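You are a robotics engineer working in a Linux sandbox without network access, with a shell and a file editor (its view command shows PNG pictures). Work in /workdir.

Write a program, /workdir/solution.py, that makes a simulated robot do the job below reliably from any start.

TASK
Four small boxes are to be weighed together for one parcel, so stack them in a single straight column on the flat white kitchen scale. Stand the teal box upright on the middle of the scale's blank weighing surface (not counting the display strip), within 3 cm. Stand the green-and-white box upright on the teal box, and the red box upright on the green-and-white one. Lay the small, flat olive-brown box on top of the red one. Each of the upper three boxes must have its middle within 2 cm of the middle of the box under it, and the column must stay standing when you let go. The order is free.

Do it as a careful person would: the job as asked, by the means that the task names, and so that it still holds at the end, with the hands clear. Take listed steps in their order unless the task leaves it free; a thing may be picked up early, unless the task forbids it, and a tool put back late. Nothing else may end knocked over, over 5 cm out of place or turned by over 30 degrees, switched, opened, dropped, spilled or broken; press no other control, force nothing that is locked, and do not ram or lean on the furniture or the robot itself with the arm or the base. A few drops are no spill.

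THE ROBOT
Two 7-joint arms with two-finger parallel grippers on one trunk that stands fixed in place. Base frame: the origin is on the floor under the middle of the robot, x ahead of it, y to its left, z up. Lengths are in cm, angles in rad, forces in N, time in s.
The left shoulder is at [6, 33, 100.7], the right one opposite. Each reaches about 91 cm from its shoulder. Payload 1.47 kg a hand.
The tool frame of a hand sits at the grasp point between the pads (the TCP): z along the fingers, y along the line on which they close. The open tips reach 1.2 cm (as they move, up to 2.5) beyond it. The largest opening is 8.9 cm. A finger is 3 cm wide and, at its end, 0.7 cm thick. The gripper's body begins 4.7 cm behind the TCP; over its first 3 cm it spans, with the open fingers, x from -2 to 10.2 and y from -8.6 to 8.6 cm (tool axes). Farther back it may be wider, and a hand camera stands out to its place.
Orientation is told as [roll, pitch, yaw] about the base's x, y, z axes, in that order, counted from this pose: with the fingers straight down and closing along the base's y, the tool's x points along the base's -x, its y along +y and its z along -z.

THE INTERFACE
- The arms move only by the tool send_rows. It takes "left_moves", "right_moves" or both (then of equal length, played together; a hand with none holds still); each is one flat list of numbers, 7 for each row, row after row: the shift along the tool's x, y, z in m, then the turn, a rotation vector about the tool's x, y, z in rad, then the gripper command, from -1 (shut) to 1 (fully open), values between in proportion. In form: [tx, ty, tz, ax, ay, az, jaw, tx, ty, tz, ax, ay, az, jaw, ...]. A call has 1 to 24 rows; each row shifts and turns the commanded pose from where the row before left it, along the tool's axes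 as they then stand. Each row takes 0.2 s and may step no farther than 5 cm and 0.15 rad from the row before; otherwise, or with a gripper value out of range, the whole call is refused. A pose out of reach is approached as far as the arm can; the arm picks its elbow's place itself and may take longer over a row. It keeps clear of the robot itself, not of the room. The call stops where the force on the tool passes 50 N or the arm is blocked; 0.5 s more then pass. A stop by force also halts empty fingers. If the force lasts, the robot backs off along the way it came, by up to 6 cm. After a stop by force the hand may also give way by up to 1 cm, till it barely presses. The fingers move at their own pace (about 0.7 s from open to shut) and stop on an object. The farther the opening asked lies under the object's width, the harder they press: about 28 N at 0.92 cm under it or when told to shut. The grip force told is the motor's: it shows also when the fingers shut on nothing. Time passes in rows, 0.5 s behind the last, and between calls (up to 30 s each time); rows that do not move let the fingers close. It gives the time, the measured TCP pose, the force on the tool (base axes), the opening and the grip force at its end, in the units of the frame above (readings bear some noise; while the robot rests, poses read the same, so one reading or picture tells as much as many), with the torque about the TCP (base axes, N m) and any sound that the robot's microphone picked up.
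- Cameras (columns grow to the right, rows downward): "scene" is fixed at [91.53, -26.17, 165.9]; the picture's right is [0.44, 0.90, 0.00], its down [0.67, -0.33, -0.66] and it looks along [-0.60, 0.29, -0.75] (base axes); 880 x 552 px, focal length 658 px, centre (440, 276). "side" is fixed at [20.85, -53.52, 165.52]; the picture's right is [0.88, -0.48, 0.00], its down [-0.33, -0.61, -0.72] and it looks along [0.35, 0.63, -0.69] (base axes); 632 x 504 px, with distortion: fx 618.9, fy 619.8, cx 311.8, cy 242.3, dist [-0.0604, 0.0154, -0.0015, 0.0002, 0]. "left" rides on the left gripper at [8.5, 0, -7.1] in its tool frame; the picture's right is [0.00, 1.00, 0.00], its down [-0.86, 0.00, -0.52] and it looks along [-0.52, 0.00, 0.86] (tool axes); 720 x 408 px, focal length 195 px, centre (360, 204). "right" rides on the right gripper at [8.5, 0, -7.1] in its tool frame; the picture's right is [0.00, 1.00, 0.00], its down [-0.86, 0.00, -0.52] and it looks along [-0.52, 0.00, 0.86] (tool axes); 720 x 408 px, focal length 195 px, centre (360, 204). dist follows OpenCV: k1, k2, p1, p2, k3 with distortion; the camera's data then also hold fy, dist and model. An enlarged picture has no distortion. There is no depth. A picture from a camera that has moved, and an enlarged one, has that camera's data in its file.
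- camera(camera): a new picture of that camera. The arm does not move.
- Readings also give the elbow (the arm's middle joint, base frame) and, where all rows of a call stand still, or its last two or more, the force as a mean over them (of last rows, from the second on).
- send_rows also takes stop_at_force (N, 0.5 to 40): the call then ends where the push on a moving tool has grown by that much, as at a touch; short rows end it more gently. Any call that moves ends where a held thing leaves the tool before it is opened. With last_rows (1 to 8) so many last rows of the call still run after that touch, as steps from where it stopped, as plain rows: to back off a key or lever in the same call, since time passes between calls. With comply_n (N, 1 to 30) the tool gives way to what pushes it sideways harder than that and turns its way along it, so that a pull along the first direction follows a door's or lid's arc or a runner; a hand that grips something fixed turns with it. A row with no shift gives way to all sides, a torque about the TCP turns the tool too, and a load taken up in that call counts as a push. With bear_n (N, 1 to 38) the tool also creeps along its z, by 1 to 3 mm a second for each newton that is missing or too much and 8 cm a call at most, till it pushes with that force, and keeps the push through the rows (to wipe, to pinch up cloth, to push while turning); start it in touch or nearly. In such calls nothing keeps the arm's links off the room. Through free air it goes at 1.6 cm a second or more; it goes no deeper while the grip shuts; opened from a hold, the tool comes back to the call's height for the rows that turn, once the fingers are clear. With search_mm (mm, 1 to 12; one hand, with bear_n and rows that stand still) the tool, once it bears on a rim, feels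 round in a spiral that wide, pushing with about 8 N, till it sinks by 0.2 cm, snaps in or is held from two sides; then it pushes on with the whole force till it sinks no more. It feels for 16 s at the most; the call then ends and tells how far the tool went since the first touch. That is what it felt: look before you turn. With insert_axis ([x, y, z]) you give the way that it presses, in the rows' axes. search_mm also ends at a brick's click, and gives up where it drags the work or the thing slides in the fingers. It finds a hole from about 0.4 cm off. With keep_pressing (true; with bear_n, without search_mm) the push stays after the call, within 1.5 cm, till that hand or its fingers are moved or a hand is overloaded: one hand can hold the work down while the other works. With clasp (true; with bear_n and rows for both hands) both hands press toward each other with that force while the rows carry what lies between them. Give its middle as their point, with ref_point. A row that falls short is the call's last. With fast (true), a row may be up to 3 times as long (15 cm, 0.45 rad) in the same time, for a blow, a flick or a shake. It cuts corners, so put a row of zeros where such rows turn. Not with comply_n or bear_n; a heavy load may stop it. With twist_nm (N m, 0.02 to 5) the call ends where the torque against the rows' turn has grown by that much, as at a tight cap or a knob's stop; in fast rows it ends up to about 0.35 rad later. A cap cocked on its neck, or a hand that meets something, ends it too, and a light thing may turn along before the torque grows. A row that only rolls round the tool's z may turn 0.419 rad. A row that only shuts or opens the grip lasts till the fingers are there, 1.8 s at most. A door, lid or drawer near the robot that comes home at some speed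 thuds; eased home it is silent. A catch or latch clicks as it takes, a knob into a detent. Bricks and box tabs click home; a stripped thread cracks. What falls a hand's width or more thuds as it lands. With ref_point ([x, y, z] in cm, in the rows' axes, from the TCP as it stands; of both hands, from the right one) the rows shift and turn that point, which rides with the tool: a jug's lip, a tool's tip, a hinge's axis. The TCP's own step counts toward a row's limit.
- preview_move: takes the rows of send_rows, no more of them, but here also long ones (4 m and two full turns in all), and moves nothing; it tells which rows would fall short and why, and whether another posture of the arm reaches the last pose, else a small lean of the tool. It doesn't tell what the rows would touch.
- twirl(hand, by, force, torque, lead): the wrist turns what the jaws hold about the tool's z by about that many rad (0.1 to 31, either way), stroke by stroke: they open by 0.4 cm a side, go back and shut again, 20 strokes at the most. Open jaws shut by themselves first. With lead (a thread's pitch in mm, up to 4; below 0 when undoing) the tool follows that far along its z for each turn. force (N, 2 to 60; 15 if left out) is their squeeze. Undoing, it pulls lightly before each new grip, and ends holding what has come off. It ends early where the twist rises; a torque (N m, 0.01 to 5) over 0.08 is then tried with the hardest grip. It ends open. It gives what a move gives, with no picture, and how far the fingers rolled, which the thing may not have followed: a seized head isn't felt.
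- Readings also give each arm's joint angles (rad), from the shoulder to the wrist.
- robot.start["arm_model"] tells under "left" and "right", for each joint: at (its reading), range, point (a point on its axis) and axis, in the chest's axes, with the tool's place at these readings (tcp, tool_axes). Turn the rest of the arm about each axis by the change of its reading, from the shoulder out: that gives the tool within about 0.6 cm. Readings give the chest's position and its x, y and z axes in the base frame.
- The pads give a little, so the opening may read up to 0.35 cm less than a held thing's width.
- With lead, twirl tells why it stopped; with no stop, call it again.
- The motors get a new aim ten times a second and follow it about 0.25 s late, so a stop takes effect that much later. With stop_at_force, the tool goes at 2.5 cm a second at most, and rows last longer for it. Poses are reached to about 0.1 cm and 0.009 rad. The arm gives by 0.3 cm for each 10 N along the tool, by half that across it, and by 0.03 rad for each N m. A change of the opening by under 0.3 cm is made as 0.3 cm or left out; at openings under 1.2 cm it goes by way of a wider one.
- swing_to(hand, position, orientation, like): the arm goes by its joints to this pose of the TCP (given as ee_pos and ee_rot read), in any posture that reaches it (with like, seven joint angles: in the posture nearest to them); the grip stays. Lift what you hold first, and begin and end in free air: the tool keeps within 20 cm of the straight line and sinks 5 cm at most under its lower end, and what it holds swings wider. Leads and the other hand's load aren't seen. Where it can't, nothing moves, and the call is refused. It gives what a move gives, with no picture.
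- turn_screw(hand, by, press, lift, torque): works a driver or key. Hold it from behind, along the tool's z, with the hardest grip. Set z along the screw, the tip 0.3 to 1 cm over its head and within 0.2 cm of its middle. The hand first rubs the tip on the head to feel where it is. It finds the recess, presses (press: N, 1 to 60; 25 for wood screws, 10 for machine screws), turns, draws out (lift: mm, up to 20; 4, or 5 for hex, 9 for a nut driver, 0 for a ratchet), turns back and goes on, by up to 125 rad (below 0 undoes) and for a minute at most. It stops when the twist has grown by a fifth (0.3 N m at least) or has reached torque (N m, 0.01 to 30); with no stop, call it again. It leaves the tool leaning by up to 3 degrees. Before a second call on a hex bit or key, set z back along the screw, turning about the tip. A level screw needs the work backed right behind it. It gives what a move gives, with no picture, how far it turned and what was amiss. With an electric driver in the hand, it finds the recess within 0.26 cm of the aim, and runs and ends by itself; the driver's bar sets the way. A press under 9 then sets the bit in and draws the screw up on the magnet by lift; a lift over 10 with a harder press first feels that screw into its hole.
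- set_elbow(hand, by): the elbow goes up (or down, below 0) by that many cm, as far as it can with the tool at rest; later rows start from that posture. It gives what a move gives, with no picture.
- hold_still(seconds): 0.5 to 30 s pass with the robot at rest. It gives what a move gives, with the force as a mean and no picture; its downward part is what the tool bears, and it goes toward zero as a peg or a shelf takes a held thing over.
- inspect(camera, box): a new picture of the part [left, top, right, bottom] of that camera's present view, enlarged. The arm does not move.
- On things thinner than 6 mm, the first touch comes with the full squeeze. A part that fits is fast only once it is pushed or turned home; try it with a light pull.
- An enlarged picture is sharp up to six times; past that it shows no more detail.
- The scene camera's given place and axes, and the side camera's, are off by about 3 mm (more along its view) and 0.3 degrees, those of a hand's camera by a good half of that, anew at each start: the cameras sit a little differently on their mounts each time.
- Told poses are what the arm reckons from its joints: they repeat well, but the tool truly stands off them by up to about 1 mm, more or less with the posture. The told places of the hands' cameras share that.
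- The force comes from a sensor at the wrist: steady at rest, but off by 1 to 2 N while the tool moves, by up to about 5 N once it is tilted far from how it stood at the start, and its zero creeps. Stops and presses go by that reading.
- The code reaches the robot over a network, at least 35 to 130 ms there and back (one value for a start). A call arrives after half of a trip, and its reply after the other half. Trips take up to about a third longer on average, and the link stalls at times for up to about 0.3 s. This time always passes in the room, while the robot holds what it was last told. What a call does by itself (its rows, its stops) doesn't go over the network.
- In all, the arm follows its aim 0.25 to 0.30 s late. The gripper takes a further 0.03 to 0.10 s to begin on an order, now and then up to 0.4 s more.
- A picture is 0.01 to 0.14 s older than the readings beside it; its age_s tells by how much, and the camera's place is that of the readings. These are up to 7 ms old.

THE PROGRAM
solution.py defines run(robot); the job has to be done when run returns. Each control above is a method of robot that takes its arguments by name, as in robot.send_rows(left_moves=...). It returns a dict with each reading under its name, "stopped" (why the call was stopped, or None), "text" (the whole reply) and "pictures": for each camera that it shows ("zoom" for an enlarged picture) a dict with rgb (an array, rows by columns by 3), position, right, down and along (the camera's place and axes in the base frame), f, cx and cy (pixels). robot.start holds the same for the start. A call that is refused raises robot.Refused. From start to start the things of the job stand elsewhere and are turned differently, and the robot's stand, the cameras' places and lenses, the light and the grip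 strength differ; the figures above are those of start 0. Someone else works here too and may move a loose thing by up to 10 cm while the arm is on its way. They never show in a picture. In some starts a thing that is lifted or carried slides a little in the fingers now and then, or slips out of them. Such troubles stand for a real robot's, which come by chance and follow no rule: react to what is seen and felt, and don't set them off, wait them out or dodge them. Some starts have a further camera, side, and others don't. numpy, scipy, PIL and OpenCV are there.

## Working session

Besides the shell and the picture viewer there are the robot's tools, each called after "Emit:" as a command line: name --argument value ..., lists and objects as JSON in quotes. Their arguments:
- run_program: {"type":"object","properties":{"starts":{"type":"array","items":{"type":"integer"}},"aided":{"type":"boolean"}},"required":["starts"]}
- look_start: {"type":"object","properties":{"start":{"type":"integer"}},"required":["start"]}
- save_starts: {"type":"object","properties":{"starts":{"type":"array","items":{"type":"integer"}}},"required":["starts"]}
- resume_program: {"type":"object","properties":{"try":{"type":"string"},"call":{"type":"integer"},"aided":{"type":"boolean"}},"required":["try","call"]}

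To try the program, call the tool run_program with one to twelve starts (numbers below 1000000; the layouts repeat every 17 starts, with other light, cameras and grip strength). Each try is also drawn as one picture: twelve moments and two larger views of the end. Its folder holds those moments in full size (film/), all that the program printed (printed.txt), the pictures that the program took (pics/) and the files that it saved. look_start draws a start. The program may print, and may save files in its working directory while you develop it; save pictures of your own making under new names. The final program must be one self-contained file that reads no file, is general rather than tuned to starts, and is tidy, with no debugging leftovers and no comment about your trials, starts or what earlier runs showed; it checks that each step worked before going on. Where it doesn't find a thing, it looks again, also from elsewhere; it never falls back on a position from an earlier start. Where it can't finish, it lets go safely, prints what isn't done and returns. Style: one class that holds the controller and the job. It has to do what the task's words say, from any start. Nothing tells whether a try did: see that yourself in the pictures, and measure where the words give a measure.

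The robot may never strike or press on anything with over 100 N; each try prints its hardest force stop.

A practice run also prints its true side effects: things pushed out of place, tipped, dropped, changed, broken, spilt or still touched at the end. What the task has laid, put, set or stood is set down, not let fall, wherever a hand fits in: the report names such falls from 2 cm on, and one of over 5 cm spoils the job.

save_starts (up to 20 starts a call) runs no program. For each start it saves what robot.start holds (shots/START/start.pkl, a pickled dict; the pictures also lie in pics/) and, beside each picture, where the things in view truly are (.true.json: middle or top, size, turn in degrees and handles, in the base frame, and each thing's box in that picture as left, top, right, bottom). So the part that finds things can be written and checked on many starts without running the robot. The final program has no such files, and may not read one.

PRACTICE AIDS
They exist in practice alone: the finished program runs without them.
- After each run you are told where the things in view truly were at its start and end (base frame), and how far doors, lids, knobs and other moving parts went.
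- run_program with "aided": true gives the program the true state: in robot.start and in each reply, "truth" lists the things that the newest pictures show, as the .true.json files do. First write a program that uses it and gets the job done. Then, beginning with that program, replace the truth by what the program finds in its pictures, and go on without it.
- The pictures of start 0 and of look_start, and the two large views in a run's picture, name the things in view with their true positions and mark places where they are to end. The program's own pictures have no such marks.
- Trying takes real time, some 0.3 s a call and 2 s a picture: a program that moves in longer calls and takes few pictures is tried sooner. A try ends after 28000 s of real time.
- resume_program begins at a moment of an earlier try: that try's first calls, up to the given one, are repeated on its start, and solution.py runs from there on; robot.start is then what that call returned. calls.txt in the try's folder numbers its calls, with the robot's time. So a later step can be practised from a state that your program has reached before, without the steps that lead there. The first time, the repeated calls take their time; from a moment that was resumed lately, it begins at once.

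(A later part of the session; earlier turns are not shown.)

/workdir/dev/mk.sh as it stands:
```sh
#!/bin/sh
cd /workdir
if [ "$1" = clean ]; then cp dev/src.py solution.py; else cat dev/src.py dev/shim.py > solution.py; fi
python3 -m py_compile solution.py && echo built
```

```bash
cd /workdir; cmp solution.py dev/src.py && echo same; ls runs/015_start320 runs/015_start320/pics | head -30; ls runs/015_start320/pics | wc -l; cut -c1-170 runs/015_start320/calls.txt | sed -n 1,200p
```

```text
same
runs/015_start320:
calls.txt
film
film.png
pics
printed.txt
solution.py

runs/015_start320/pics:
000_left.json
000_left.png
000_right.json
000_right.png
000_scene.json
000_scene.png
000_side.json
000_side.png
009_right.json
009_right.png
010_scene.json
010_scene.png
011_side.json
011_side.png
015_right.json
015_right.png
021_right.json
021_right.png
022_scene.json
022_scene.png
023_side.json
228
1 13.1 s preview_move
2 17.9 s send_rows
3 18.3 s preview_move
4 19.5 s send_rows
5 19.7 s preview_move
6 22.9 s send_rows
7 22.9 s camera
8 23.0 s camera
9 23.1 s camera
10 25.9 s send_rows
11 29.9 s send_rows
12 29.9 s camera
13 31.2 s send_rows
14 33.1 s send_rows
15 33.4 s preview_move
16 36.8 s send_rows
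17 36.8 s camera
18 36.9 s camera
19 37.0 s camera
20 39.3 s send_rows
21 44.7 s send_rows
22 48.6 s send_rows
23 49.6 s send_rows
24 51.6 s send_rows
25 51.6 s camera
26 51.7 s camera
27 51.8 s camera
28 54.0 s preview_move
29 54.9 s send_rows
30 55.1 s preview_move
31 58.7 s send_rows
32 58.7 s camera
33 58.8 s camera
34 58.9 s camera
35 61.5 s send_rows
36 65.5 s send_rows
37 65.5 s camera
38 66.7 s send_rows
39 68.7 s send_rows
40 69.0 s preview_move
41 71.9 s send_rows
42 73.3 s send_rows
43 73.4 s camera
44 73.5 s camera
45 73.6 s camera
46 75.7 s preview_move
47 79.7 s send_rows
48 79.7 s inspect
49 79.8 s inspect
50 81.3 s send_rows
51 81.9 s preview_move
52 86.5 s send_rows
53 86.5 s camera
54 87.4 s preview_move
55 92.0 s send_rows
56 92.4 s preview_move
57 97.0 s send_rows
58 97.0 s camera
59 102.0 s preview_move
60 106.6 s send_rows
61 106.6 s inspect
62 106.7 s inspect
63 107.2 s preview_move
64 111.0 s send_rows
65 111.0 s camera
66 111.2 s preview_move
67 114.6 s send_rows
68 114.7 s camera
69 119.8 s preview_move
70 120.1 s preview_move
71 122.8 s send_rows
72 122.9 s camera
73 123.0 s camera
74 123.1 s camera
75 126.2 s send_rows
76 130.0 s send_rows
77 130.0 s camera
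78 131.3 s send_rows
79 133.4 s send_rows
80 133.7 s preview_move
81 138.3 s send_rows
82 139.7 s send_rows
83 139.7 s camera
84 139.8 s camera
85 139.9 s camera
86 141.9 s preview_move
87 146.7 s send_rows
88 146.8 s inspect
89 146.9 s inspect
90 147.4 s preview_move
91 151.8 s send_rows
92 151.8 s camera
93 152.1 s preview_move
94 156.5 s send_rows
95 156.6 s camera
96 162.4 s preview_move
97 162.5 s preview_move
98 164.9 s send_rows
99 164.9 s camera
100 165.0 s camera
101 165.1 s camera
102 168.0 s send_rows
103 171.8 s send_rows
104 171.9 s camera
105 173.1 s send_rows
106 175.1 s send_rows
107 175.3 s preview_move
108 178.4 s send_rows
109 179.8 s send_rows
110 179.9 s camera
111 179.9 s camera
112 180.1 s camera
113 181.8 s preview_move
114 186.4 s send_rows
115 186.4 s inspect
116 186.5 s inspect
117 187.6 s send_rows
118 188.0 s preview_move
119 192.8 s send_rows
120 192.9 s camera
121 193.1 s preview_move
122 197.5 s send_rows
123 197.6 s camera
124 207.6 s preview_move
125 212.2 s send_rows
126 212.7 s preview_move
127 213.6 s send_rows
128 214.1 s preview_move
129 218.8 s send_rows
130 218.8 s camera
131 218.9 s camera
132 219.0 s camera
133 221.6 s send_rows
134 225.8 s send_rows
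135 225.9 s camera
136 227.6 s send_rows
137 229.8 s send_rows
138 230.0 s preview_move
139 233.4 s send_rows
140 233.4 s camera
141 233.5 s camera
142 233.6 s camera
143 235.5 s send_rows
144 237.1 s send_rows
145 242.7 s send_rows
146 243.8 s send_rows
147 245.0 s send_rows
148 246.6 s send_rows
149 246.7 s camera
150 246.8 s camera
151 246.9 s camera
152 248.8 s preview_move
153 249.0 s preview_move
154 254.4 s send_rows
155 255.6 s send_rows
156 255.6 s camera
157 255.7 s camera
158 255.8 s camera
159 258.4 s send_rows
160 262.4 s send_rows
161 262.5 s camera
162 263.7 s send_rows
163 265.7 s send_rows
164 266.1 s send_rows
165 266.2 s camera
166 266.3 s camera
167 266.4 s camera
168 268.1 s preview_move
169 272.9 s send_rows
170 273.0 s inspect
171 273.1 s inspect
172 273.6 s preview_move
173 278.2 s send_rows
174 278.2 s camera
175 278.8 s preview_move
176 283.4 s send_rows
177 284.8 s send_rows
178 285.3 s preview_move
179 290.3 s send_rows
180 290.3 s camera
181 294.2 s preview_move
182 295.4 s send_rows
183 295.5 s preview_move
184 300.1 s send_rows
185 300.2 s camera
186 300.3 s camera
187 300.5 s camera
188 303.2 s send_rows
189 307.2 s send_rows
190 307.3 s camera
191 308.5 s send_rows
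192 310.5 s send_rows
193 310.7 s preview_move
194 314.1 s send_rows
195 314.2 s camera
196 314.2 s camera
197 314.3 s camera
198 316.5 s send_rows
199 321.9 s send_rows
200 324.4 s send_rows
```

View /workdir/runs/015_start320/film.png

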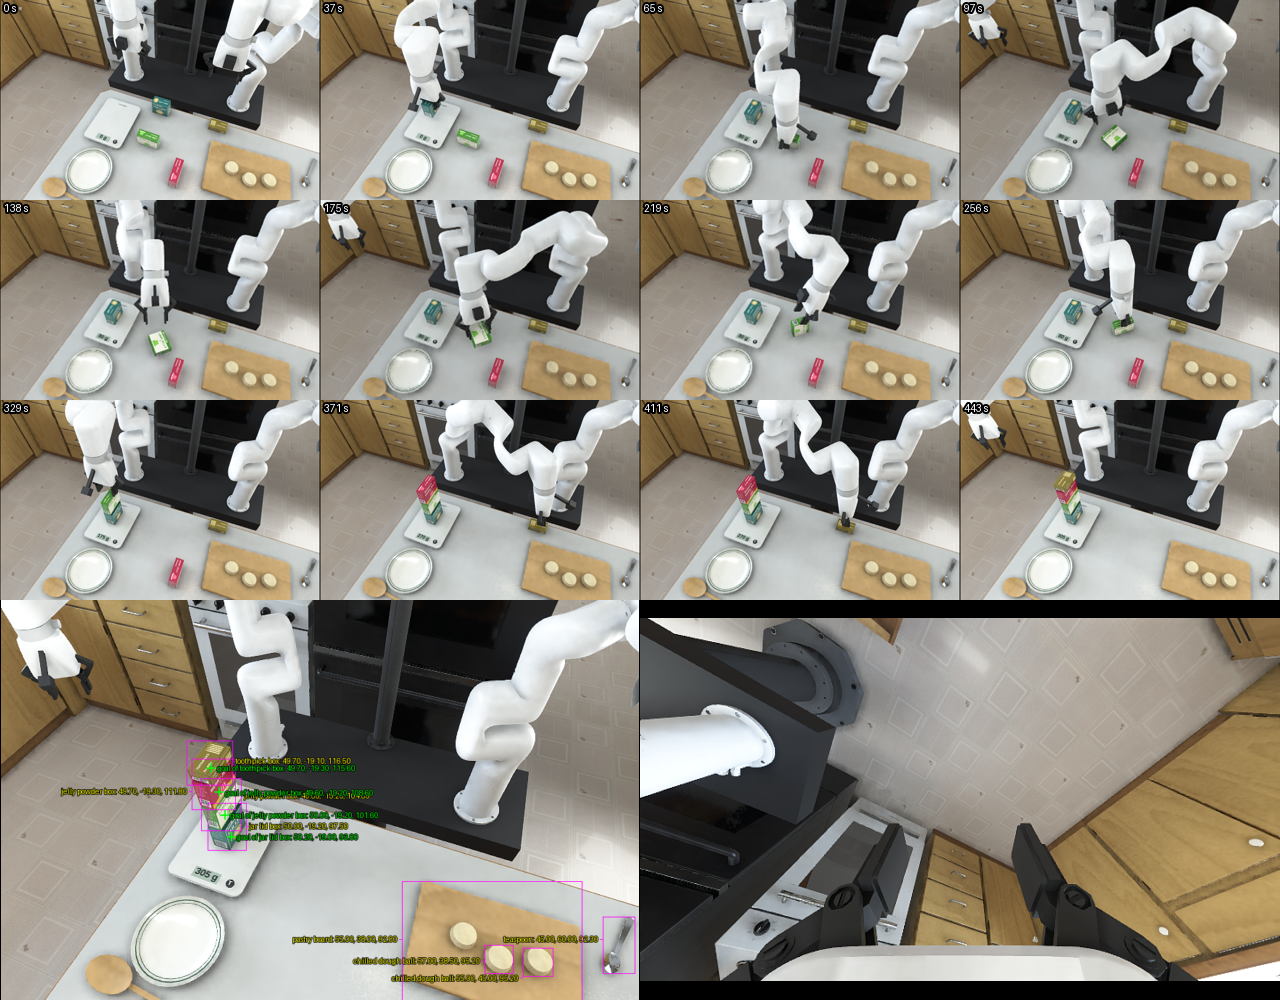

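```bash
cd /workdir; cp solution.py dev/final_candidate.py; sh dev/mk.sh
```

```text
built
```

Emit:
run_program --starts '[320]' --aided true

```text
start 320: the program ran to its end; ended at 201 s after 135 calls; force stops 0; side effects: none; picture: runs/016_start320/film.png
truly, at the start (base frame, cm): jar lid box middle [38.7, -1.9, 95.7], turned -90.0 degrees; kitchen scale pan top [50.2, -19.0, 93.8], turned 90.0 degrees; jelly powder box middle [55.5, -0.9, 95.5], turned -90.0 degrees; jelly powder box middle [64.4, 13.5, 95.5], turned 0.0 degrees; toothpick box middle [38.0, 23.8, 93.2], turned -90.0 degrees; kitchen scale middle [52.0, -19.0, 92.9], turned 90.0 degrees; chilled dough ball middle [55.0, 32.0, 95.2], turned -90.0 degrees; kitchen scale tare button middle [60.6, -13.5, 93.9], slid to -0.0 (shut 0.0, open 0.2); chilled dough ball middle [57.0, 38.5, 95.2], turned -90.0 degrees; pastry board middle [55.0, 38.0, 92.8], turned -88.0 degrees; stirring spoon middle [43.5, 36.0, 160.3], turned 170.0 degrees; chilled dough ball middle [55.0, 45.0, 95.2], turned -90.0 degrees
truly, at the end (base frame, cm): jar lid box middle [50.2, -19.0, 97.5], turned 179.0 degrees; kitchen scale pan top [50.2, -19.0, 93.8], turned 90.0 degrees; jelly powder box middle [49.8, -19.0, 104.8], turned 180.0 degrees; jelly powder box middle [49.8, -19.0, 111.8], turned 0.0 degrees; toothpick box middle [49.9, -18.9, 116.5], turned -180.0 degrees; teaspoon middle [45.0, 60.0, 92.3], turned -20.0 degrees; dinner bun middle [49.2, 88.9, 94.5]; dinner bun middle [48.8, 98.9, 94.3]; baking sheet middle [55.0, 94.0, 93.0], turned 0.0 degrees; dinner bun middle [61.0, 89.5, 94.2]; chilled dough ball middle [55.0, 45.0, 95.2], turned -90.0 degrees; dinner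 bun middle [60.9, 99.1, 94.4]; pastry board middle [55.0, 38.0, 92.8], turned -88.0 degrees; chilled dough ball middle [57.0, 38.5, 95.2], turned -90.0 degrees
truly, parts that move: kitchen scale tare button slides from 0 (shut) to 2 (open) mm: -0 at the start, -0 to -0 on the way, -0 at the end
Leaving the olive box for another look: it is not between the fingers.
Done: the four boxes stand in one column on the scale.
clock 200.4 calls 135
```

```bash
cd /workdir; sh dev/mk.sh clean; cmp solution.py dev/final_candidate.py && cmp solution.py runs/015_start320/solution.py && echo "clean file restored"; grep -n "between" -B4 -A16 runs/016_start320/trace.txt | cut -c1-150; sed -n 200,290p runs/015_start320/calls.txt | awk '{printf "%s:%s:%s ", $1,$2,$4}'; echo; ls runs/015_start320/pics | grep png | tr '\n' ' '
```

```text
built
clean file restored
118-  SEEN counter 92.23 scale [ 50. -19.] unseen  unsettled  built 3
119-84 send_rows right 3 {} t=123.4 [ 37.87  23.47 101.63] [ 0.    0.21 -1.57] [ 0.  -0.1  0.1] 7.07 0.0 q[ 1.2  0.5 -0.2] sag0  
120-85 send_rows right 16 {'stop_at_force': 4.0} t=127.2 [37.82 23.46 95.2 ] [-0.    0.21 -1.58] [0.2 0.2 0.1] 7.07 0.0 q[ 1.2  0.5 -0.2] sag0  
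121-86 camera {'camera': 'right'} t=None
122:PRINT Leaving the olive box for another look: it is not between the fingers.
123-87 send_rows right 5 {} t=128.8 [37.89 23.47 97.69] [ 0.    0.21 -1.57] [ 0.  -0.1 -0.1] 7.07 0.0 q[ 1.2  0.5 -0.2] sag0  
124-88 send_rows right 5 {} t=130.4 [ 37.86  23.53 101.56] [ 0.    0.21 -1.58] [ 0.1 -0.1  0. ] 7.07 0.0 q[ 1.2  0.5 -0.2] sag0  
125-89 camera {'camera': 'right'} t=None
126-90 camera {'camera': 'scene'} t=None
127-91 camera {'camera': 'side'} t=None
128-  MOVED olive
129-  SEEN counter 92.19 scale [ 50. -19.] unseen  unsettled {'olive'} built 3
130-     teal [ 49.94 -19.01  97.74] up[ 0. -0.  1.] yaw180
131-     green [ 49.97 -18.95 104.99] up[0. 0. 1.] yaw-0
132-     red [ 49.72 -18.98 111.99] up[-0. -0.  1.] yaw180
133-     olive [38.54 18.69 93.44] up[0. 0. 1.] yaw-90
134-  EXAMINE [38.54 18.69 93.44]
135-92 preview_move every row is in reach
136-93 send_rows right 24 {} t=138.8 [ 35.71 -60.86 101.54] [ 0.    0.02 -2.43] [ 0.2 -0.3  0.2] 7.07 0.0 q[ 0.5 -0.6 -1.1] sag4  
137-94 send_rows right 4 {} t=140.2 [ 32.18 -71.9  105.75] [ 0.   -0.   -2.54] [ 0.3 -0.1  0. ] 7.07 0.1 q[ 0.7 -0.5 -1.4] sag3  
138-95 inspect {'camera': 'scene', 'box': [383, 227, 746, 455]} t=None
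200:324.4:send_rows 201:325.6:send_rows 202:326.8:send_rows 203:328.7:send_rows 204:328.8:camera 205:328.9:camera 206:329.0:camera 207:331.1:preview_move 208:331.5:preview_move 209:334.5:send_rows 210:334.5:camera 211:334.6:camera 212:334.7:camera 213:337.0:send_rows 214:341.0:send_rows 215:341.0:camera 216:342.2:send_rows 217:344.4:send_rows 218:344.8:preview_move 219:350.2:send_rows 220:350.2:camera 221:350.3:camera 222:350.4:camera 223:352.3:send_rows 224:357.7:send_rows 225:358.9:send_rows 226:360.0:send_rows 227:361.2:send_rows 228:363.0:send_rows 229:363.0:camera 230:363.1:camera 231:363.2:camera 232:365.2:preview_move 233:366.2:send_rows 234:366.6:preview_move 235:370.5:send_rows 236:370.6:camera 237:370.6:camera 238:370.8:camera 239:373.1:send_rows 240:376.7:send_rows 241:378.1:send_rows 242:379.7:send_rows 243:379.7:camera 244:379.8:camera 245:379.9:camera 246:381.8:preview_move 247:387.4:send_rows 248:388.8:send_rows 249:388.8:inspect 250:388.9:inspect 251:389.4:preview_move 252:393.0:send_rows 253:393.0:camera 254:393.3:preview_move 255:396.7:send_rows 256:396.7:camera 257:398.9:preview_move 258:402.7:send_rows 259:403.6:preview_move 260:404.3:preview_move 261:409.8:send_rows 262:411.0:send_rows 263:411.1:camera 264:411.1:camera 265:411.2:camera 266:413.4:send_rows 267:417.2:send_rows 268:417.2:camera 269:418.5:send_rows 270:420.4:send_rows 271:420.9:preview_move 272:426.3:send_rows 273:427.4:send_rows 274:427.5:camera 275:427.6:camera 276:427.7:camera 277:429.4:send_rows 278:434.4:send_rows 279:435.4:send_rows 280:437.0:send_rows 281:437.1:camera 282:437.1:camera 283:437.2:camera 284:438.7:preview_move 285:442.9:send_rows 286:442.9:inspect 287:443.0:inspect 
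000_left.png 000_right.png 000_scene.png 000_side.png 009_right.png 010_scene.png 011_side.png 015_right.png 021_right.png 022_scene.png 023_side.png 031_right.png 032_scene.png 033_side.png 039_right.png 040_scene.png 041_side.png 045_right.png 052_right.png 053_scene.png 054_side.png 058_zoom.png 059_zoom.png 064_right.png 071_left.png 075_zoom.png 076_zoom.png 079_right.png 083_right.png 088_right.png 089_scene.png 090_side.png 094_right.png 101_right.png 102_scene.png 103_side.png 106_zoom.png 107_zoom.png 111_left.png 115_left.png 120_left.png 121_scene.png 122_side.png 125_left.png 132_left.png 133_scene.png 134_side.png 137_zoom.png 138_zoom.png 143_left.png 146_left.png 155_right.png 156_scene.png 157_side.png 160_right.png 166_right.png 167_scene.png 168_side.png 176_right.png 177_scene.png 178_side.png 183_right.png 184_scene.png 185_side.png 188_right.png 192_right.png 193_scene.png 194_side.png 197_zoom.png 198_zoom.png 201_left.png 208_right.png 214_right.png 215_scene.png 216_side.png 219_right.png 224_right.png 225_scene.png 226_side.png 233_right.png 234_scene.png 235_side.png 239_right.png 240_scene.png 241_side.png 244_right.png 249_right.png 250_scene.png 251_side.png 258_right.png 259_scene.png 260_side.png 265_right.png 266_scene.png 267_side.png 272_right.png 273_scene.png 274_side.png 278_zoom.png 279_zoom.png 282_left.png 285_left.png 293_right.png 294_scene.png 295_side.png 298_right.png 304_right.png 305_scene.png 306_side.png 311_right.png 312_scene.png 313_side.png 316_zoom.png 317_zoom.png 
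```

```bash
cd /workdir; python - <<'E'
import cv2,numpy as np
names="045_right 052_right 094_right 101_right 125_left 132_left 188_right 192_right 265_right 272_right 266_scene 273_scene".split()
ims=[]
for n in names:
    im=cv2.imread(f'runs/015_start320/pics/{n}.png')
    if 'scene' not in n: im=im[:,90:630]
    im=cv2.resize(im,(400,300),interpolation=cv2.INTER_AREA); cv2.putText(im,n,(4,18),0,.6,(0,0,255),2); ims.append(im)
cv2.imwrite('dev/m1.png',np.vstack([np.hstack(ims[i:i+4]) for i in range(0,12,4)]))
E
```

```text
(no output)
```

View /workdir/dev/m1.png

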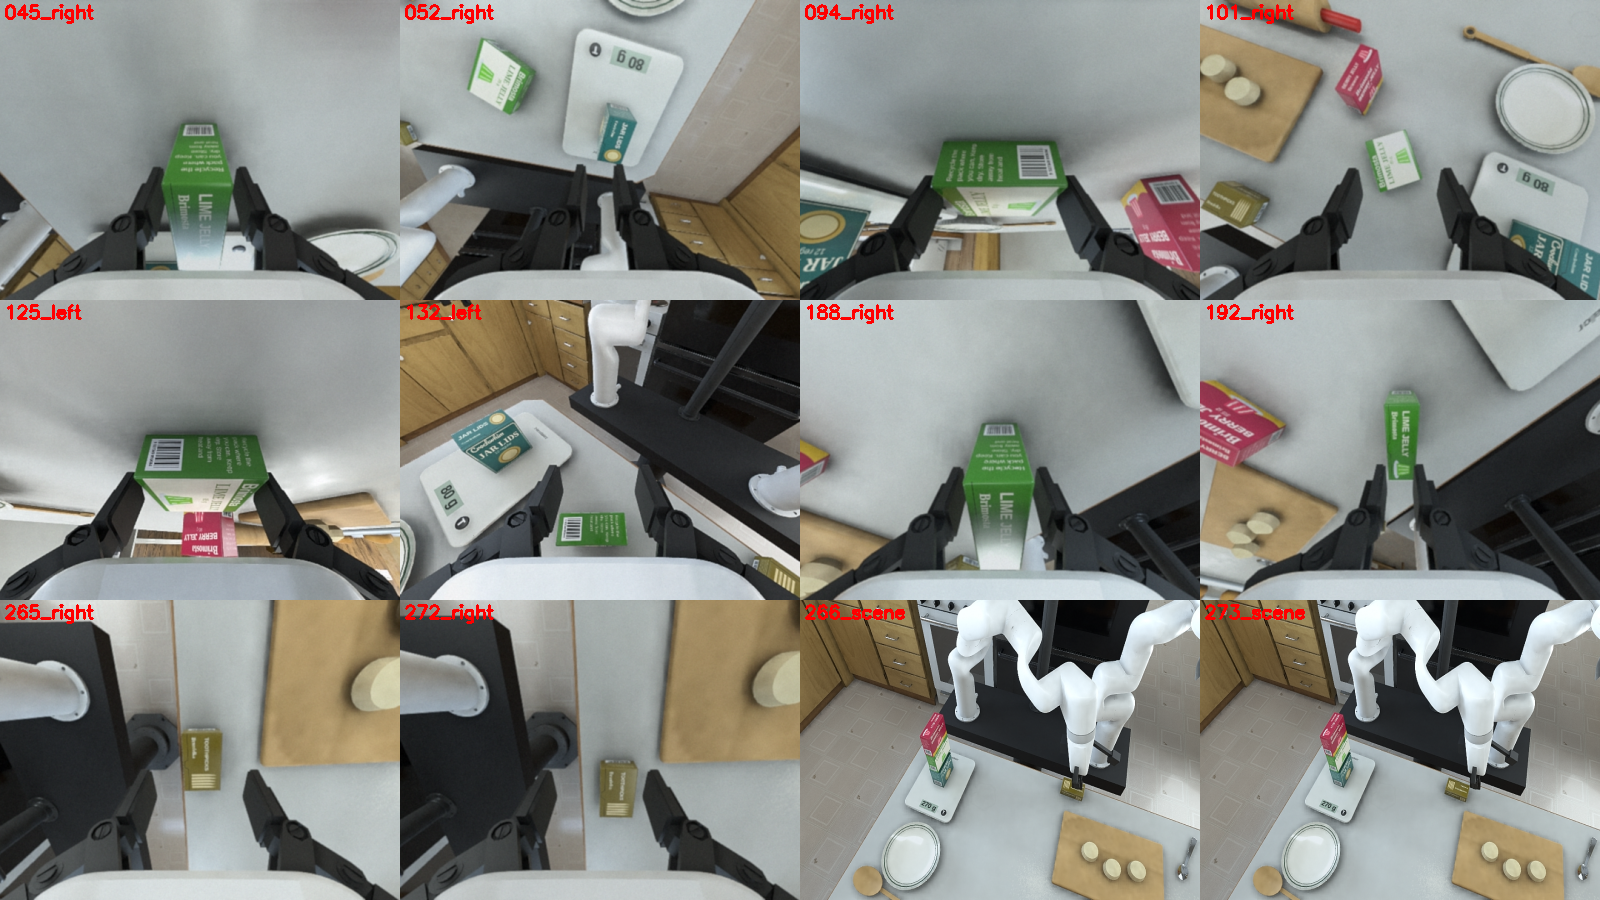

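Emit:
run_program --starts '[324,325,326,327,333,1001,2002,3003,4004,5005,6006,7007]'

```text
start 324: the program ran to its end; ended at 240 s after 134 calls; force stops 0; side effects: none; picture: runs/017_start324/film.png
truly, at the start (base frame, cm): jar lid box middle [45.2, 11.9, 95.7], turned -90.0 degrees; kitchen scale pan top [55.2, -9.0, 93.8], turned 90.0 degrees; jelly powder box middle [67.6, 11.3, 95.5], turned -90.0 degrees; jelly powder box middle [68.1, 20.1, 95.5], turned 0.0 degrees; toothpick box middle [42.8, 43.2, 93.2], turned -90.0 degrees; kitchen scale middle [57.0, -9.0, 92.9], turned 90.0 degrees; kitchen scale tare button middle [65.6, -3.5, 93.9], slid to -0.0 (shut 0.0, open 0.2)
truly, at the end (base frame, cm): jar lid box middle [55.5, -9.2, 97.5], turned 149.0 degrees; kitchen scale pan top [55.2, -9.0, 93.8], turned 90.0 degrees; jelly powder box middle [55.4, -8.9, 104.8], turned -31.0 degrees; jelly powder box middle [55.3, -9.0, 111.8], turned -31.0 degrees; toothpick box middle [55.1, -9.0, 116.5], turned 149.0 degrees; teaspoon middle [50.0, 70.0, 92.3], turned -20.0 degrees; chilled dough ball middle [60.0, 55.0, 95.2], turned -90.0 degrees; dinner bun middle [54.2, 98.9, 94.5]; pastry board middle [60.0, 48.0, 92.8], turned -88.0 degrees; chilled dough ball middle [62.0, 48.5, 95.2], turned -90.0 degrees; chilled dough ball middle [60.0, 42.0, 95.2], turned -90.0 degrees; dinner bun middle [53.8, 108.9, 94.3]; baking sheet middle [60.0, 104.0, 93.0], turned 0.0 degrees; dinner bun middle [66.0, 99.5, 94.2]
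truly, parts that move: kitchen scale tare button slides from 0 (shut) to 2 (open) mm: -0 at the start, -0 to -0 on the way, -0 at the end
Things are not as they were last seen; planning again.
Done: the four boxes stand in one column on the scale.

start 325: the program ran to its end; ended at 202 s after 116 calls; force stops 0; side effects: none; picture: runs/017_start325/film.png
truly, at the start (base frame, cm): jar lid box middle [43.8, 6.8, 95.7], turned -90.0 degrees; kitchen scale pan top [55.2, -14.0, 93.8], turned 90.0 degrees; jelly powder box middle [66.4, 1.9, 95.5], turned -90.0 degrees; jelly powder box middle [70.0, 17.6, 95.5], turned 0.0 degrees; toothpick box middle [45.5, 24.4, 93.2], turned -90.0 degrees; kitchen scale middle [57.0, -14.0, 92.9], turned 90.0 degrees; kitchen scale tare button middle [65.6, -8.5, 93.9], slid to -0.0 (shut 0.0, open 0.2); chilled dough ball middle [60.0, 37.0, 95.2], turned -90.0 degrees
truly, at the end (base frame, cm): jar lid box middle [55.3, -13.6, 97.5], turned 149.0 degrees; kitchen scale pan top [55.2, -14.0, 93.8], turned 90.0 degrees; jelly powder box middle [55.4, -13.6, 104.8], turned -31.0 degrees; jelly powder box middle [55.3, -13.6, 111.8], turned -31.0 degrees; toothpick box middle [55.1, -13.4, 116.5], turned 149.0 degrees; teaspoon middle [50.0, 65.0, 92.3], turned -20.0 degrees; dinner bun middle [54.2, 93.9, 94.5]; chilled dough ball middle [60.0, 50.0, 95.2], turned -90.0 degrees; dinner bun middle [53.8, 103.9, 94.3]; baking sheet middle [60.0, 99.0, 93.0], turned 0.0 degrees; dinner bun middle [66.0, 94.5, 94.2]; pastry board middle [60.0, 43.0, 92.8], turned -88.0 degrees; chilled dough ball middle [62.0, 43.5, 95.2], turned -90.0 degrees
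truly, parts that move: kitchen scale tare button slides from 0 (shut) to 2 (open) mm: -0 at the start, -0 to -0 on the way, -0 at the end
Done: the four boxes stand in one column on the scale.

start 326: the program ran to its end; ended at 169 s after 106 calls; force stops 0; side effects: none; picture: runs/017_start326/film.png
truly, at the start (base frame, cm): jar lid box middle [55.6, 2.5, 95.7], turned -90.0 degrees; kitchen scale pan top [55.2, -19.0, 93.8], turned 90.0 degrees; jelly powder box middle [68.2, 0.7, 95.5], turned -90.0 degrees; jelly powder box middle [68.3, 9.6, 95.5], turned 0.0 degrees; toothpick box middle [50.1, 17.0, 93.2], turned -90.0 degrees; kitchen scale middle [57.0, -19.0, 92.9], turned 90.0 degrees; kitchen scale tare button middle [65.6, -13.5, 93.9], slid to -0.0 (shut 0.0, open 0.2); chilled dough ball middle [60.0, 32.0, 95.2], turned -90.0 degrees; pastry board middle [60.0, 38.0, 92.8], turned -88.0 degrees; chilled dough ball middle [62.0, 38.5, 95.2], turned -90.0 degrees
truly, at the end (base frame, cm): jar lid box middle [55.1, -19.0, 97.5], turned 180.0 degrees; kitchen scale pan top [55.2, -19.0, 93.8], turned 90.0 degrees; jelly powder box middle [54.8, -19.0, 104.8], turned -180.0 degrees; jelly powder box middle [54.8, -19.0, 111.8], turned 0.0 degrees; toothpick box middle [54.8, -19.1, 116.5], turned -180.0 degrees; teaspoon middle [50.0, 60.0, 92.3], turned -20.0 degrees; dinner bun middle [54.2, 88.9, 94.5]; dinner bun middle [53.8, 98.9, 94.3]; baking sheet middle [60.0, 94.0, 93.0], turned 0.0 degrees; dinner bun middle [66.0, 89.5, 94.2]; chilled dough ball middle [60.0, 45.0, 95.2], turned -90.0 degrees; dinner bun middle [65.9, 99.1, 94.4]
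truly, parts that move: kitchen scale tare button slides from 0 (shut) to 2 (open) mm: -0 at the start, -0 to -0 on the way, -0 at the end
Done: the four boxes stand in one column on the scale.

start 327: the program ran to its end; ended at 188 s after 109 calls; force stops 0; side effects: none; picture: runs/017_start327/film.png
truly, at the start (base frame, cm): jar lid box middle [43.7, 6.4, 95.7], turned -90.0 degrees; kitchen scale pan top [50.2, -9.0, 93.8], turned 90.0 degrees; jelly powder box middle [64.3, 16.4, 95.5], turned -90.0 degrees; jelly powder box middle [56.4, 29.0, 95.5], turned 0.0 degrees; toothpick box middle [39.7, 41.1, 93.2], turned -90.0 degrees; kitchen scale middle [52.0, -9.0, 92.9], turned 90.0 degrees; chilled dough ball middle [55.0, 42.0, 95.2], turned -90.0 degrees; kitchen scale tare button middle [60.6, -3.5, 93.9], slid to -0.0 (shut 0.0, open 0.2); stirring spoon middle [43.5, 46.0, 160.3], turned 170.0 degrees; pastry board middle [55.0, 48.0, 92.8], turned -88.0 degrees; chilled dough ball middle [57.0, 48.5, 95.2], turned -90.0 degrees
truly, at the end (base frame, cm): jar lid box middle [49.9, -9.1, 97.5], turned 135.0 degrees; jelly powder box middle [49.7, -9.1, 104.8], turned -45.0 degrees; jelly powder box middle [49.6, -9.0, 111.8], turned -45.0 degrees; toothpick box middle [49.6, -9.1, 116.5], turned 135.0 degrees; teaspoon middle [45.0, 70.0, 92.3], turned -20.0 degrees; chilled dough ball middle [55.0, 55.0, 95.2], turned -90.0 degrees; dinner bun middle [49.1, 98.9, 94.5]; pastry board middle [55.0, 48.0, 92.8], turned -88.0 degrees; chilled dough ball middle [57.0, 48.5, 95.2], turned -90.0 degrees; chilled dough ball middle [55.0, 42.0, 95.2], turned -90.0 degrees; dinner bun middle [61.0, 99.5, 94.2]; baking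 sheet middle [55.0, 104.0, 93.0], turned 0.0 degrees; dinner bun middle [48.8, 108.9, 94.3]
truly, parts that move: kitchen scale tare button slides from 0 (shut) to 2 (open) mm: -0 at the start, -0 to -0 on the way, -0 at the end
Done: the four boxes stand in one column on the scale.

start 333: the program ran to its end; ended at 168 s after 106 calls; force stops 0; side effects: none; picture: runs/017_start333/film.png
truly, at the start (base frame, cm): jar lid box middle [68.7, 11.6, 95.7], turned -90.0 degrees; kitchen scale pan top [50.2, -9.0, 93.8], turned 90.0 degrees; jelly powder box middle [70.8, 21.1, 95.5], turned -90.0 degrees; jelly powder box middle [57.5, 28.1, 95.5], turned 0.0 degrees; toothpick box middle [48.2, 8.7, 93.2], turned -90.0 degrees; kitchen scale middle [52.0, -9.0, 92.9], turned 90.0 degrees; kitchen scale tare button middle [60.6, -3.5, 93.9], slid to -0.0 (shut 0.0, open 0.2); pie plate middle [74.0, -7.0, 93.2], turned -90.0 degrees; chilled dough ball middle [55.0, 42.0, 95.2], turned -90.0 degrees; pastry board middle [55.0, 48.0, 92.8], turned -88.0 degrees; chilled dough ball middle [57.0, 48.5, 95.2], turned -90.0 degrees; wooden spoon middle [84.5, -4.3, 92.6], turned -94.0 degrees
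truly, at the end (base frame, cm): jar lid box middle [50.2, -9.2, 97.5], turned 1.0 degrees; kitchen scale pan top [50.2, -9.0, 93.8], turned 90.0 degrees; jelly powder box middle [50.1, -9.2, 104.8], turned 1.0 degrees; jelly powder box middle [49.8, -9.2, 111.8], turned 1.0 degrees; toothpick box middle [49.7, -9.2, 116.5], turned 1.0 degrees; teaspoon middle [45.0, 70.0, 92.3], turned -20.0 degrees; chilled dough ball middle [55.0, 55.0, 95.2], turned -90.0 degrees; dinner bun middle [49.2, 98.9, 94.5]; pastry board middle [55.0, 48.0, 92.8], turned -88.0 degrees; chilled dough ball middle [57.0, 48.5, 95.2], turned -90.0 degrees; chilled dough ball middle [55.0, 42.0, 95.2], turned -90.0 degrees; dinner bun middle [61.0, 99.5, 94.2]; baking sheet middle [55.0, 104.0, 93.0], turned 0.0 degrees; dinner bun middle [48.8, 108.9, 94.3]
truly, parts that move: kitchen scale tare button slides from 0 (shut) to 2 (open) mm: -0 at the start, -0 to -0 on the way, -0 at the end
Done: the four boxes stand in one column on the scale.

start 1001: the program ran to its end; ended at 165 s after 104 calls; force stops 0; side effects: none; picture: runs/017_start1001/film.png
truly, at the start (base frame, cm): jar lid box middle [42.7, -20.0, 95.7], turned -90.0 degrees; kitchen scale pan top [55.2, -19.0, 93.8], turned 90.0 degrees; jelly powder box middle [61.3, -3.0, 95.5], turned -90.0 degrees; jelly powder box middle [63.3, 11.5, 95.5], turned 0.0 degrees; toothpick box middle [42.6, 14.2, 93.2], turned -90.0 degrees; chilled dough ball middle [60.0, 32.0, 95.2], turned -90.0 degrees; kitchen scale middle [57.0, -19.0, 92.9], turned 90.0 degrees; chilled dough ball middle [62.0, 38.5, 95.2], turned -90.0 degrees; pastry board middle [60.0, 38.0, 92.8], turned -88.0 degrees
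truly, at the end (base frame, cm): jar lid box middle [55.5, -19.0, 97.5], turned -180.0 degrees; kitchen scale pan top [55.2, -19.0, 93.8], turned 90.0 degrees; jelly powder box middle [55.4, -19.0, 104.8], turned 180.0 degrees; jelly powder box middle [55.2, -18.9, 111.8], turned 0.0 degrees; toothpick box middle [55.3, -19.0, 116.5], turned -180.0 degrees; teaspoon middle [50.0, 60.0, 92.3], turned -20.0 degrees; dinner bun middle [54.2, 88.9, 94.5]; dinner bun middle [53.8, 98.9, 94.3]; baking sheet middle [60.0, 94.0, 93.0], turned 0.0 degrees; dinner bun middle [66.0, 89.5, 94.2]; chilled dough ball middle [60.0, 45.0, 95.2], turned -90.0 degrees; dinner bun middle [65.9, 99.1, 94.4]
truly, parts that move: kitchen scale tare button slides from 0 (shut) to 2 (open) mm: -0 at the start, -0 to -0 on the way, -0 at the end
Done: the four boxes stand in one column on the scale.

start 2002: the program ran to its end; ended at 275 s after 168 calls; force stops 0; side effects: none; picture: runs/017_start2002/film.png
truly, at the start (base frame, cm): jar lid box middle [54.5, 2.6, 95.7], turned -90.0 degrees; kitchen scale pan top [55.2, -14.0, 93.8], turned 90.0 degrees; jelly powder box middle [71.5, 6.6, 95.5], turned -90.0 degrees; jelly powder box middle [66.6, 23.6, 95.5], turned 0.0 degrees; toothpick box middle [45.2, 22.3, 93.2], turned -90.0 degrees; kitchen scale middle [57.0, -14.0, 92.9], turned 90.0 degrees; kitchen scale tare button middle [65.6, -8.5, 93.9], slid to -0.0 (shut 0.0, open 0.2); chilled dough ball middle [60.0, 37.0, 95.2], turned -90.0 degrees
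truly, at the end (base frame, cm): jar lid box middle [55.2, -14.0, 97.5], turned 150.0 degrees; kitchen scale pan top [55.2, -14.0, 93.8], turned 90.0 degrees; jelly powder box middle [54.9, -13.8, 104.8], turned -30.0 degrees; jelly powder box middle [55.0, -13.8, 111.8], turned -30.0 degrees; toothpick box middle [54.9, -13.8, 116.5], turned 150.0 degrees; teaspoon middle [50.0, 65.0, 92.3], turned -20.0 degrees; dinner bun middle [54.2, 93.9, 94.5]; chilled dough ball middle [60.0, 50.0, 95.2], turned -90.0 degrees; dinner bun middle [53.8, 103.9, 94.3]; baking sheet middle [60.0, 99.0, 93.0], turned 0.0 degrees; dinner bun middle [66.0, 94.5, 94.2]; pastry board middle [60.0, 43.0, 92.8], turned -88.0 degrees; chilled dough ball middle [62.0, 43.5, 95.2], turned -90.0 degrees
truly, parts that move: kitchen scale tare button slides from 0 (shut) to 2 (open) mm: -0 at the start, -0 to -0 on the way, -0 at the end
Things are not as they were last seen; planning again.
The red box has slipped out of the fingers.
Done: the four boxes stand in one column on the scale.

start 3003: the program ran to its end; ended at 203 s after 134 calls; force stops 0; side effects: none; picture: runs/017_start3003/film.png
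truly, at the start (base frame, cm): jar lid box middle [38.3, 3.8, 95.7], turned -90.0 degrees; kitchen scale pan top [50.2, -14.0, 93.8], turned 90.0 degrees; jelly powder box middle [56.7, 0.1, 95.5], turned -90.0 degrees; jelly powder box middle [61.8, 12.6, 95.5], turned 0.0 degrees; toothpick box middle [49.2, 16.2, 93.2], turned -90.0 degrees; chilled dough ball middle [55.0, 37.0, 95.2], turned -90.0 degrees; kitchen scale middle [52.0, -14.0, 92.9], turned 90.0 degrees; chilled dough ball middle [57.0, 43.5, 95.2], turned -90.0 degrees; pastry board middle [55.0, 43.0, 92.8], turned -88.0 degrees; kitchen scale tare button middle [60.6, -8.5, 93.9], slid to -0.0 (shut 0.0, open 0.2); chilled dough ball middle [55.0, 50.0, 95.2], turned -90.0 degrees
truly, at the end (base frame, cm): jar lid box middle [50.3, -14.0, 97.5], turned -180.0 degrees; kitchen scale pan top [50.2, -14.0, 93.8], turned 90.0 degrees; jelly powder box middle [50.0, -13.9, 104.8], turned 180.0 degrees; jelly powder box middle [49.9, -13.9, 111.8], turned 0.0 degrees; toothpick box middle [49.8, -14.1, 116.5], turned 0.0 degrees; teaspoon middle [45.0, 65.0, 92.3], turned -20.0 degrees; dinner bun middle [49.1, 93.9, 94.5]; chilled dough ball middle [55.0, 50.0, 95.2], turned -90.0 degrees; dinner bun middle [48.8, 103.9, 94.3]; baking sheet middle [55.0, 99.0, 93.0], turned 0.0 degrees; dinner bun middle [61.0, 94.5, 94.2]; pastry board middle [55.0, 43.0, 92.8], turned -88.0 degrees; chilled dough ball middle [57.0, 43.5, 95.2], turned -90.0 degrees; chilled dough ball middle [55.0, 37.0, 95.2], turned -90.0 degrees; dinner bun middle [60.9, 104.1, 94.4]
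truly, parts that move: kitchen scale tare button slides from 0 (shut) to 2 (open) mm: -0 at the start, -0 to -0 on the way, -0 at the end
Leaving the olive box for another look: it is not between the fingers.
Done: the four boxes stand in one column on the scale.

start 4004: the program ran to its end; ended at 165 s after 106 calls; force stops 0; side effects: none; picture: runs/017_start4004/film.png
truly, at the start (base frame, cm): jar lid box middle [37.2, -17.5, 95.7], turned -90.0 degrees; kitchen scale pan top [50.2, -19.0, 93.8], turned 90.0 degrees; jelly powder box middle [64.4, 1.6, 95.5], turned -90.0 degrees; jelly powder box middle [59.2, 17.7, 95.5], turned 0.0 degrees; toothpick box middle [42.7, 10.5, 93.2], turned -90.0 degrees; kitchen scale middle [52.0, -19.0, 92.9], turned 90.0 degrees; kitchen scale tare button middle [60.6, -13.5, 93.9], slid to -0.0 (shut 0.0, open 0.2); stirring spoon middle [43.5, 36.0, 160.3], turned 170.0 degrees
truly, at the end (base frame, cm): jar lid box middle [50.2, -19.0, 97.5], turned -180.0 degrees; kitchen scale pan top [50.2, -19.0, 93.8], turned 90.0 degrees; jelly powder box middle [49.9, -19.1, 104.8], turned 180.0 degrees; jelly powder box middle [49.8, -19.1, 111.8], turned 0.0 degrees; toothpick box middle [50.1, -19.1, 116.5], turned 0.0 degrees; teaspoon middle [45.0, 60.0, 92.3], turned -20.0 degrees; dinner bun middle [49.2, 88.9, 94.5]; dinner bun middle [48.8, 98.9, 94.3]; baking sheet middle [55.0, 94.0, 93.0], turned 0.0 degrees; dinner bun middle [61.0, 89.5, 94.2]; chilled dough ball middle [55.0, 45.0, 95.2], turned -90.0 degrees; dinner bun middle [60.9, 99.1, 94.4]; pastry board middle [55.0, 38.0, 92.8], turned -88.0 degrees; chilled dough ball middle [57.0, 38.5, 95.2], turned -90.0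 degrees
truly, parts that move: kitchen scale tare button slides from 0 (shut) to 2 (open) mm: -0 at the start, -0 to -0 on the way, -0 at the end
Done: the four boxes stand in one column on the scale.

start 5005: the program ran to its end; ended at 249 s after 158 calls; force stops 0; side effects: none; picture: runs/017_start5005/film.png
truly, at the start (base frame, cm): jar lid box middle [41.8, -2.0, 95.7], turned -90.0 degrees; kitchen scale pan top [50.2, -19.0, 93.8], turned 90.0 degrees; jelly powder box middle [58.4, 3.0, 95.5], turned -90.0 degrees; jelly powder box middle [62.0, 16.5, 95.5], turned 0.0 degrees; toothpick box middle [53.0, 15.6, 93.2], turned -90.0 degrees; kitchen scale middle [52.0, -19.0, 92.9], turned 90.0 degrees; kitchen scale tare button middle [60.6, -13.5, 93.9], slid to -0.0 (shut 0.0, open 0.2); chilled dough ball middle [55.0, 32.0, 95.2], turned -90.0 degrees
truly, at the end (base frame, cm): jar lid box middle [50.4, -18.9, 97.5], turned 179.0 degrees; kitchen scale pan top [50.2, -19.0, 93.8], turned 90.0 degrees; jelly powder box middle [50.3, -18.9, 104.8], turned 179.0 degrees; jelly powder box middle [50.3, -18.9, 111.8], turned -1.0 degrees; toothpick box middle [50.0, -19.0, 116.5], turned -1.0 degrees; teaspoon middle [45.0, 60.0, 92.3], turned -20.0 degrees; dinner bun middle [49.2, 88.9, 94.5]; dinner bun middle [48.8, 98.9, 94.3]; baking sheet middle [55.0, 94.0, 93.0], turned 0.0 degrees; dinner bun middle [61.0, 89.5, 94.2]; chilled dough ball middle [55.0, 45.0, 95.2], turned -90.0 degrees; dinner bun middle [60.9, 99.1, 94.4]; pastry board middle [55.0, 38.0, 92.8], turned -88.0 degrees; chilled dough ball middle [57.0, 38.5, 95.2], turned -90.0 degrees
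truly, parts that move: kitchen scale tare button slides from 0 (shut) to 2 (open) mm: -0 at the start, -0 to -0 on the way, -0 at the end
Things are not as they were last seen; planning again.
The green box has slipped out of the fingers.
Done: the four boxes stand in one column on the scale.

start 6006: the program ran to its end; ended at 223 s after 140 calls; force stops 0; side effects: none; picture: runs/017_start6006/film.png
truly, at the start (base frame, cm): jar lid box middle [52.6, 2.3, 95.7], turned -90.0 degrees; kitchen scale pan top [55.2, -14.0, 93.8], turned 90.0 degrees; jelly powder box middle [65.2, 1.4, 95.5], turned -90.0 degrees; jelly powder box middle [68.0, 19.5, 95.5], turned 0.0 degrees; toothpick box middle [54.5, 20.6, 93.2], turned -90.0 degrees; kitchen scale middle [57.0, -14.0, 92.9], turned 90.0 degrees; chilled dough ball middle [60.0, 37.0, 95.2], turned -90.0 degrees
truly, at the end (base frame, cm): jar lid box middle [55.2, -13.9, 97.5], turned 135.0 degrees; kitchen scale pan top [55.2, -14.0, 93.8], turned 90.0 degrees; jelly powder box middle [55.4, -14.0, 104.8], turned -44.0 degrees; jelly powder box middle [55.4, -14.2, 111.8], turned -45.0 degrees; toothpick box middle [55.4, -14.2, 116.5], turned -44.0 degrees; teaspoon middle [50.0, 65.0, 92.3], turned -20.0 degrees; dinner bun middle [54.2, 93.9, 94.5]; chilled dough ball middle [60.0, 50.0, 95.2], turned -90.0 degrees; dinner bun middle [53.8, 103.9, 94.3]; baking sheet middle [60.0, 99.0, 93.0], turned 0.0 degrees; pastry board middle [60.0, 43.0, 92.8], turned -88.0 degrees; chilled dough ball middle [62.0, 43.5, 95.2], turned -90.0 degrees; dinner bun middle [66.0, 94.5, 94.2]
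truly, parts that move: kitchen scale tare button slides from 0 (shut) to 2 (open) mm: -0 at the start, -0 to -0 on the way, -0 at the end
The teal box has slipped out of the fingers.
Done: the four boxes stand in one column on the scale.

start 7007: the program ran to its end; ended at 159 s after 105 calls; force stops 0; side effects: none; picture: runs/017_start7007/film.png
truly, at the start (base frame, cm): jar lid box middle [55.6, 2.5, 95.7], turned -90.0 degrees; kitchen scale pan top [55.2, -19.0, 93.8], turned 90.0 degrees; jelly powder box middle [68.2, 0.7, 95.5], turned -90.0 degrees; jelly powder box middle [68.3, 9.6, 95.5], turned 0.0 degrees; toothpick box middle [50.1, 17.0, 93.2], turned -90.0 degrees; kitchen scale middle [57.0, -19.0, 92.9], turned 90.0 degrees; kitchen scale tare button middle [65.6, -13.5, 93.9], slid to -0.0 (shut 0.0, open 0.2); chilled dough ball middle [60.0, 32.0, 95.2], turned -90.0 degrees; pastry board middle [60.0, 38.0, 92.8], turned -88.0 degrees; chilled dough ball middle [62.0, 38.5, 95.2], turned -90.0 degrees
truly, at the end (base frame, cm): jar lid box middle [55.2, -19.0, 97.5], turned 180.0 degrees; kitchen scale pan top [55.2, -19.0, 93.8], turned 90.0 degrees; jelly powder box middle [54.8, -19.1, 104.8], turned 180.0 degrees; jelly powder box middle [54.8, -19.0, 111.8], turned 1.0 degrees; toothpick box middle [54.8, -19.0, 116.5], turned -180.0 degrees; teaspoon middle [50.0, 60.0, 92.3], turned -20.0 degrees; dinner bun middle [54.2, 88.9, 94.5]; dinner bun middle [53.8, 98.9, 94.3]; baking sheet middle [60.0, 94.0, 93.0], turned 0.0 degrees; dinner bun middle [66.0, 89.5, 94.2]; chilled dough ball middle [60.0, 45.0, 95.2], turned -90.0 degrees; dinner bun middle [65.9, 99.1, 94.4]
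truly, parts that move: kitchen scale tare button slides from 0 (shut) to 2 (open) mm: -0 at the start, -0 to -0 on the way, -0 at the end
Done: the four boxes stand in one column on the scale.
```

```bash
cd /workdir; python - <<'E'
import cv2,numpy as np,glob
ims=[]
for d in sorted(glob.glob('runs/015_start*'))+sorted(glob.glob('runs/017_start*'),key=lambda s:int(s.split('start')[1])):
    f=sorted(glob.glob(d+'/pics/*_zoom.png')); n=2 if glob.glob(d+'/pics/000_side.png') else 1
    im=cv2.imread(f[-n]); h,w=im.shape[:2]; im=im[:,max(w//2-int(h*.375),0):w//2+int(h*.375)]
    im=cv2.resize(im,(240,320),interpolation=cv2.INTER_AREA); cv2.putText(im,d.split('start')[1],(4,18),0,.6,(0,0,255),2); ims.append(im)
cv2.imwrite('dev/m1.png',np.vstack([np.hstack(ims[i:i+8]) for i in range(0,24,8)]))
E
cmp solution.py runs/017_start7007/solution.py && cmp solution.py runs/015_start311/solution.py && echo "final file = tested file"; cat runs/015_*/printed.txt runs/017_*/printed.txt | sort | uniq -c
```

```text
final file = tested file
     24 Done: the four boxes stand in one column on the scale.
      1 Leaving the olive box for another look: it is not between the fingers.
      1 Leaving the olive box for another look: the fingers met something on the way down.
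      5 The green box has slipped out of the fingers.
      1 The olive box has slipped out of the fingers.
      1 The red box has slipped out of the fingers.
      1 The teal box has slipped out of the fingers.
      4 Things are not as they were last seen; planning again.
```

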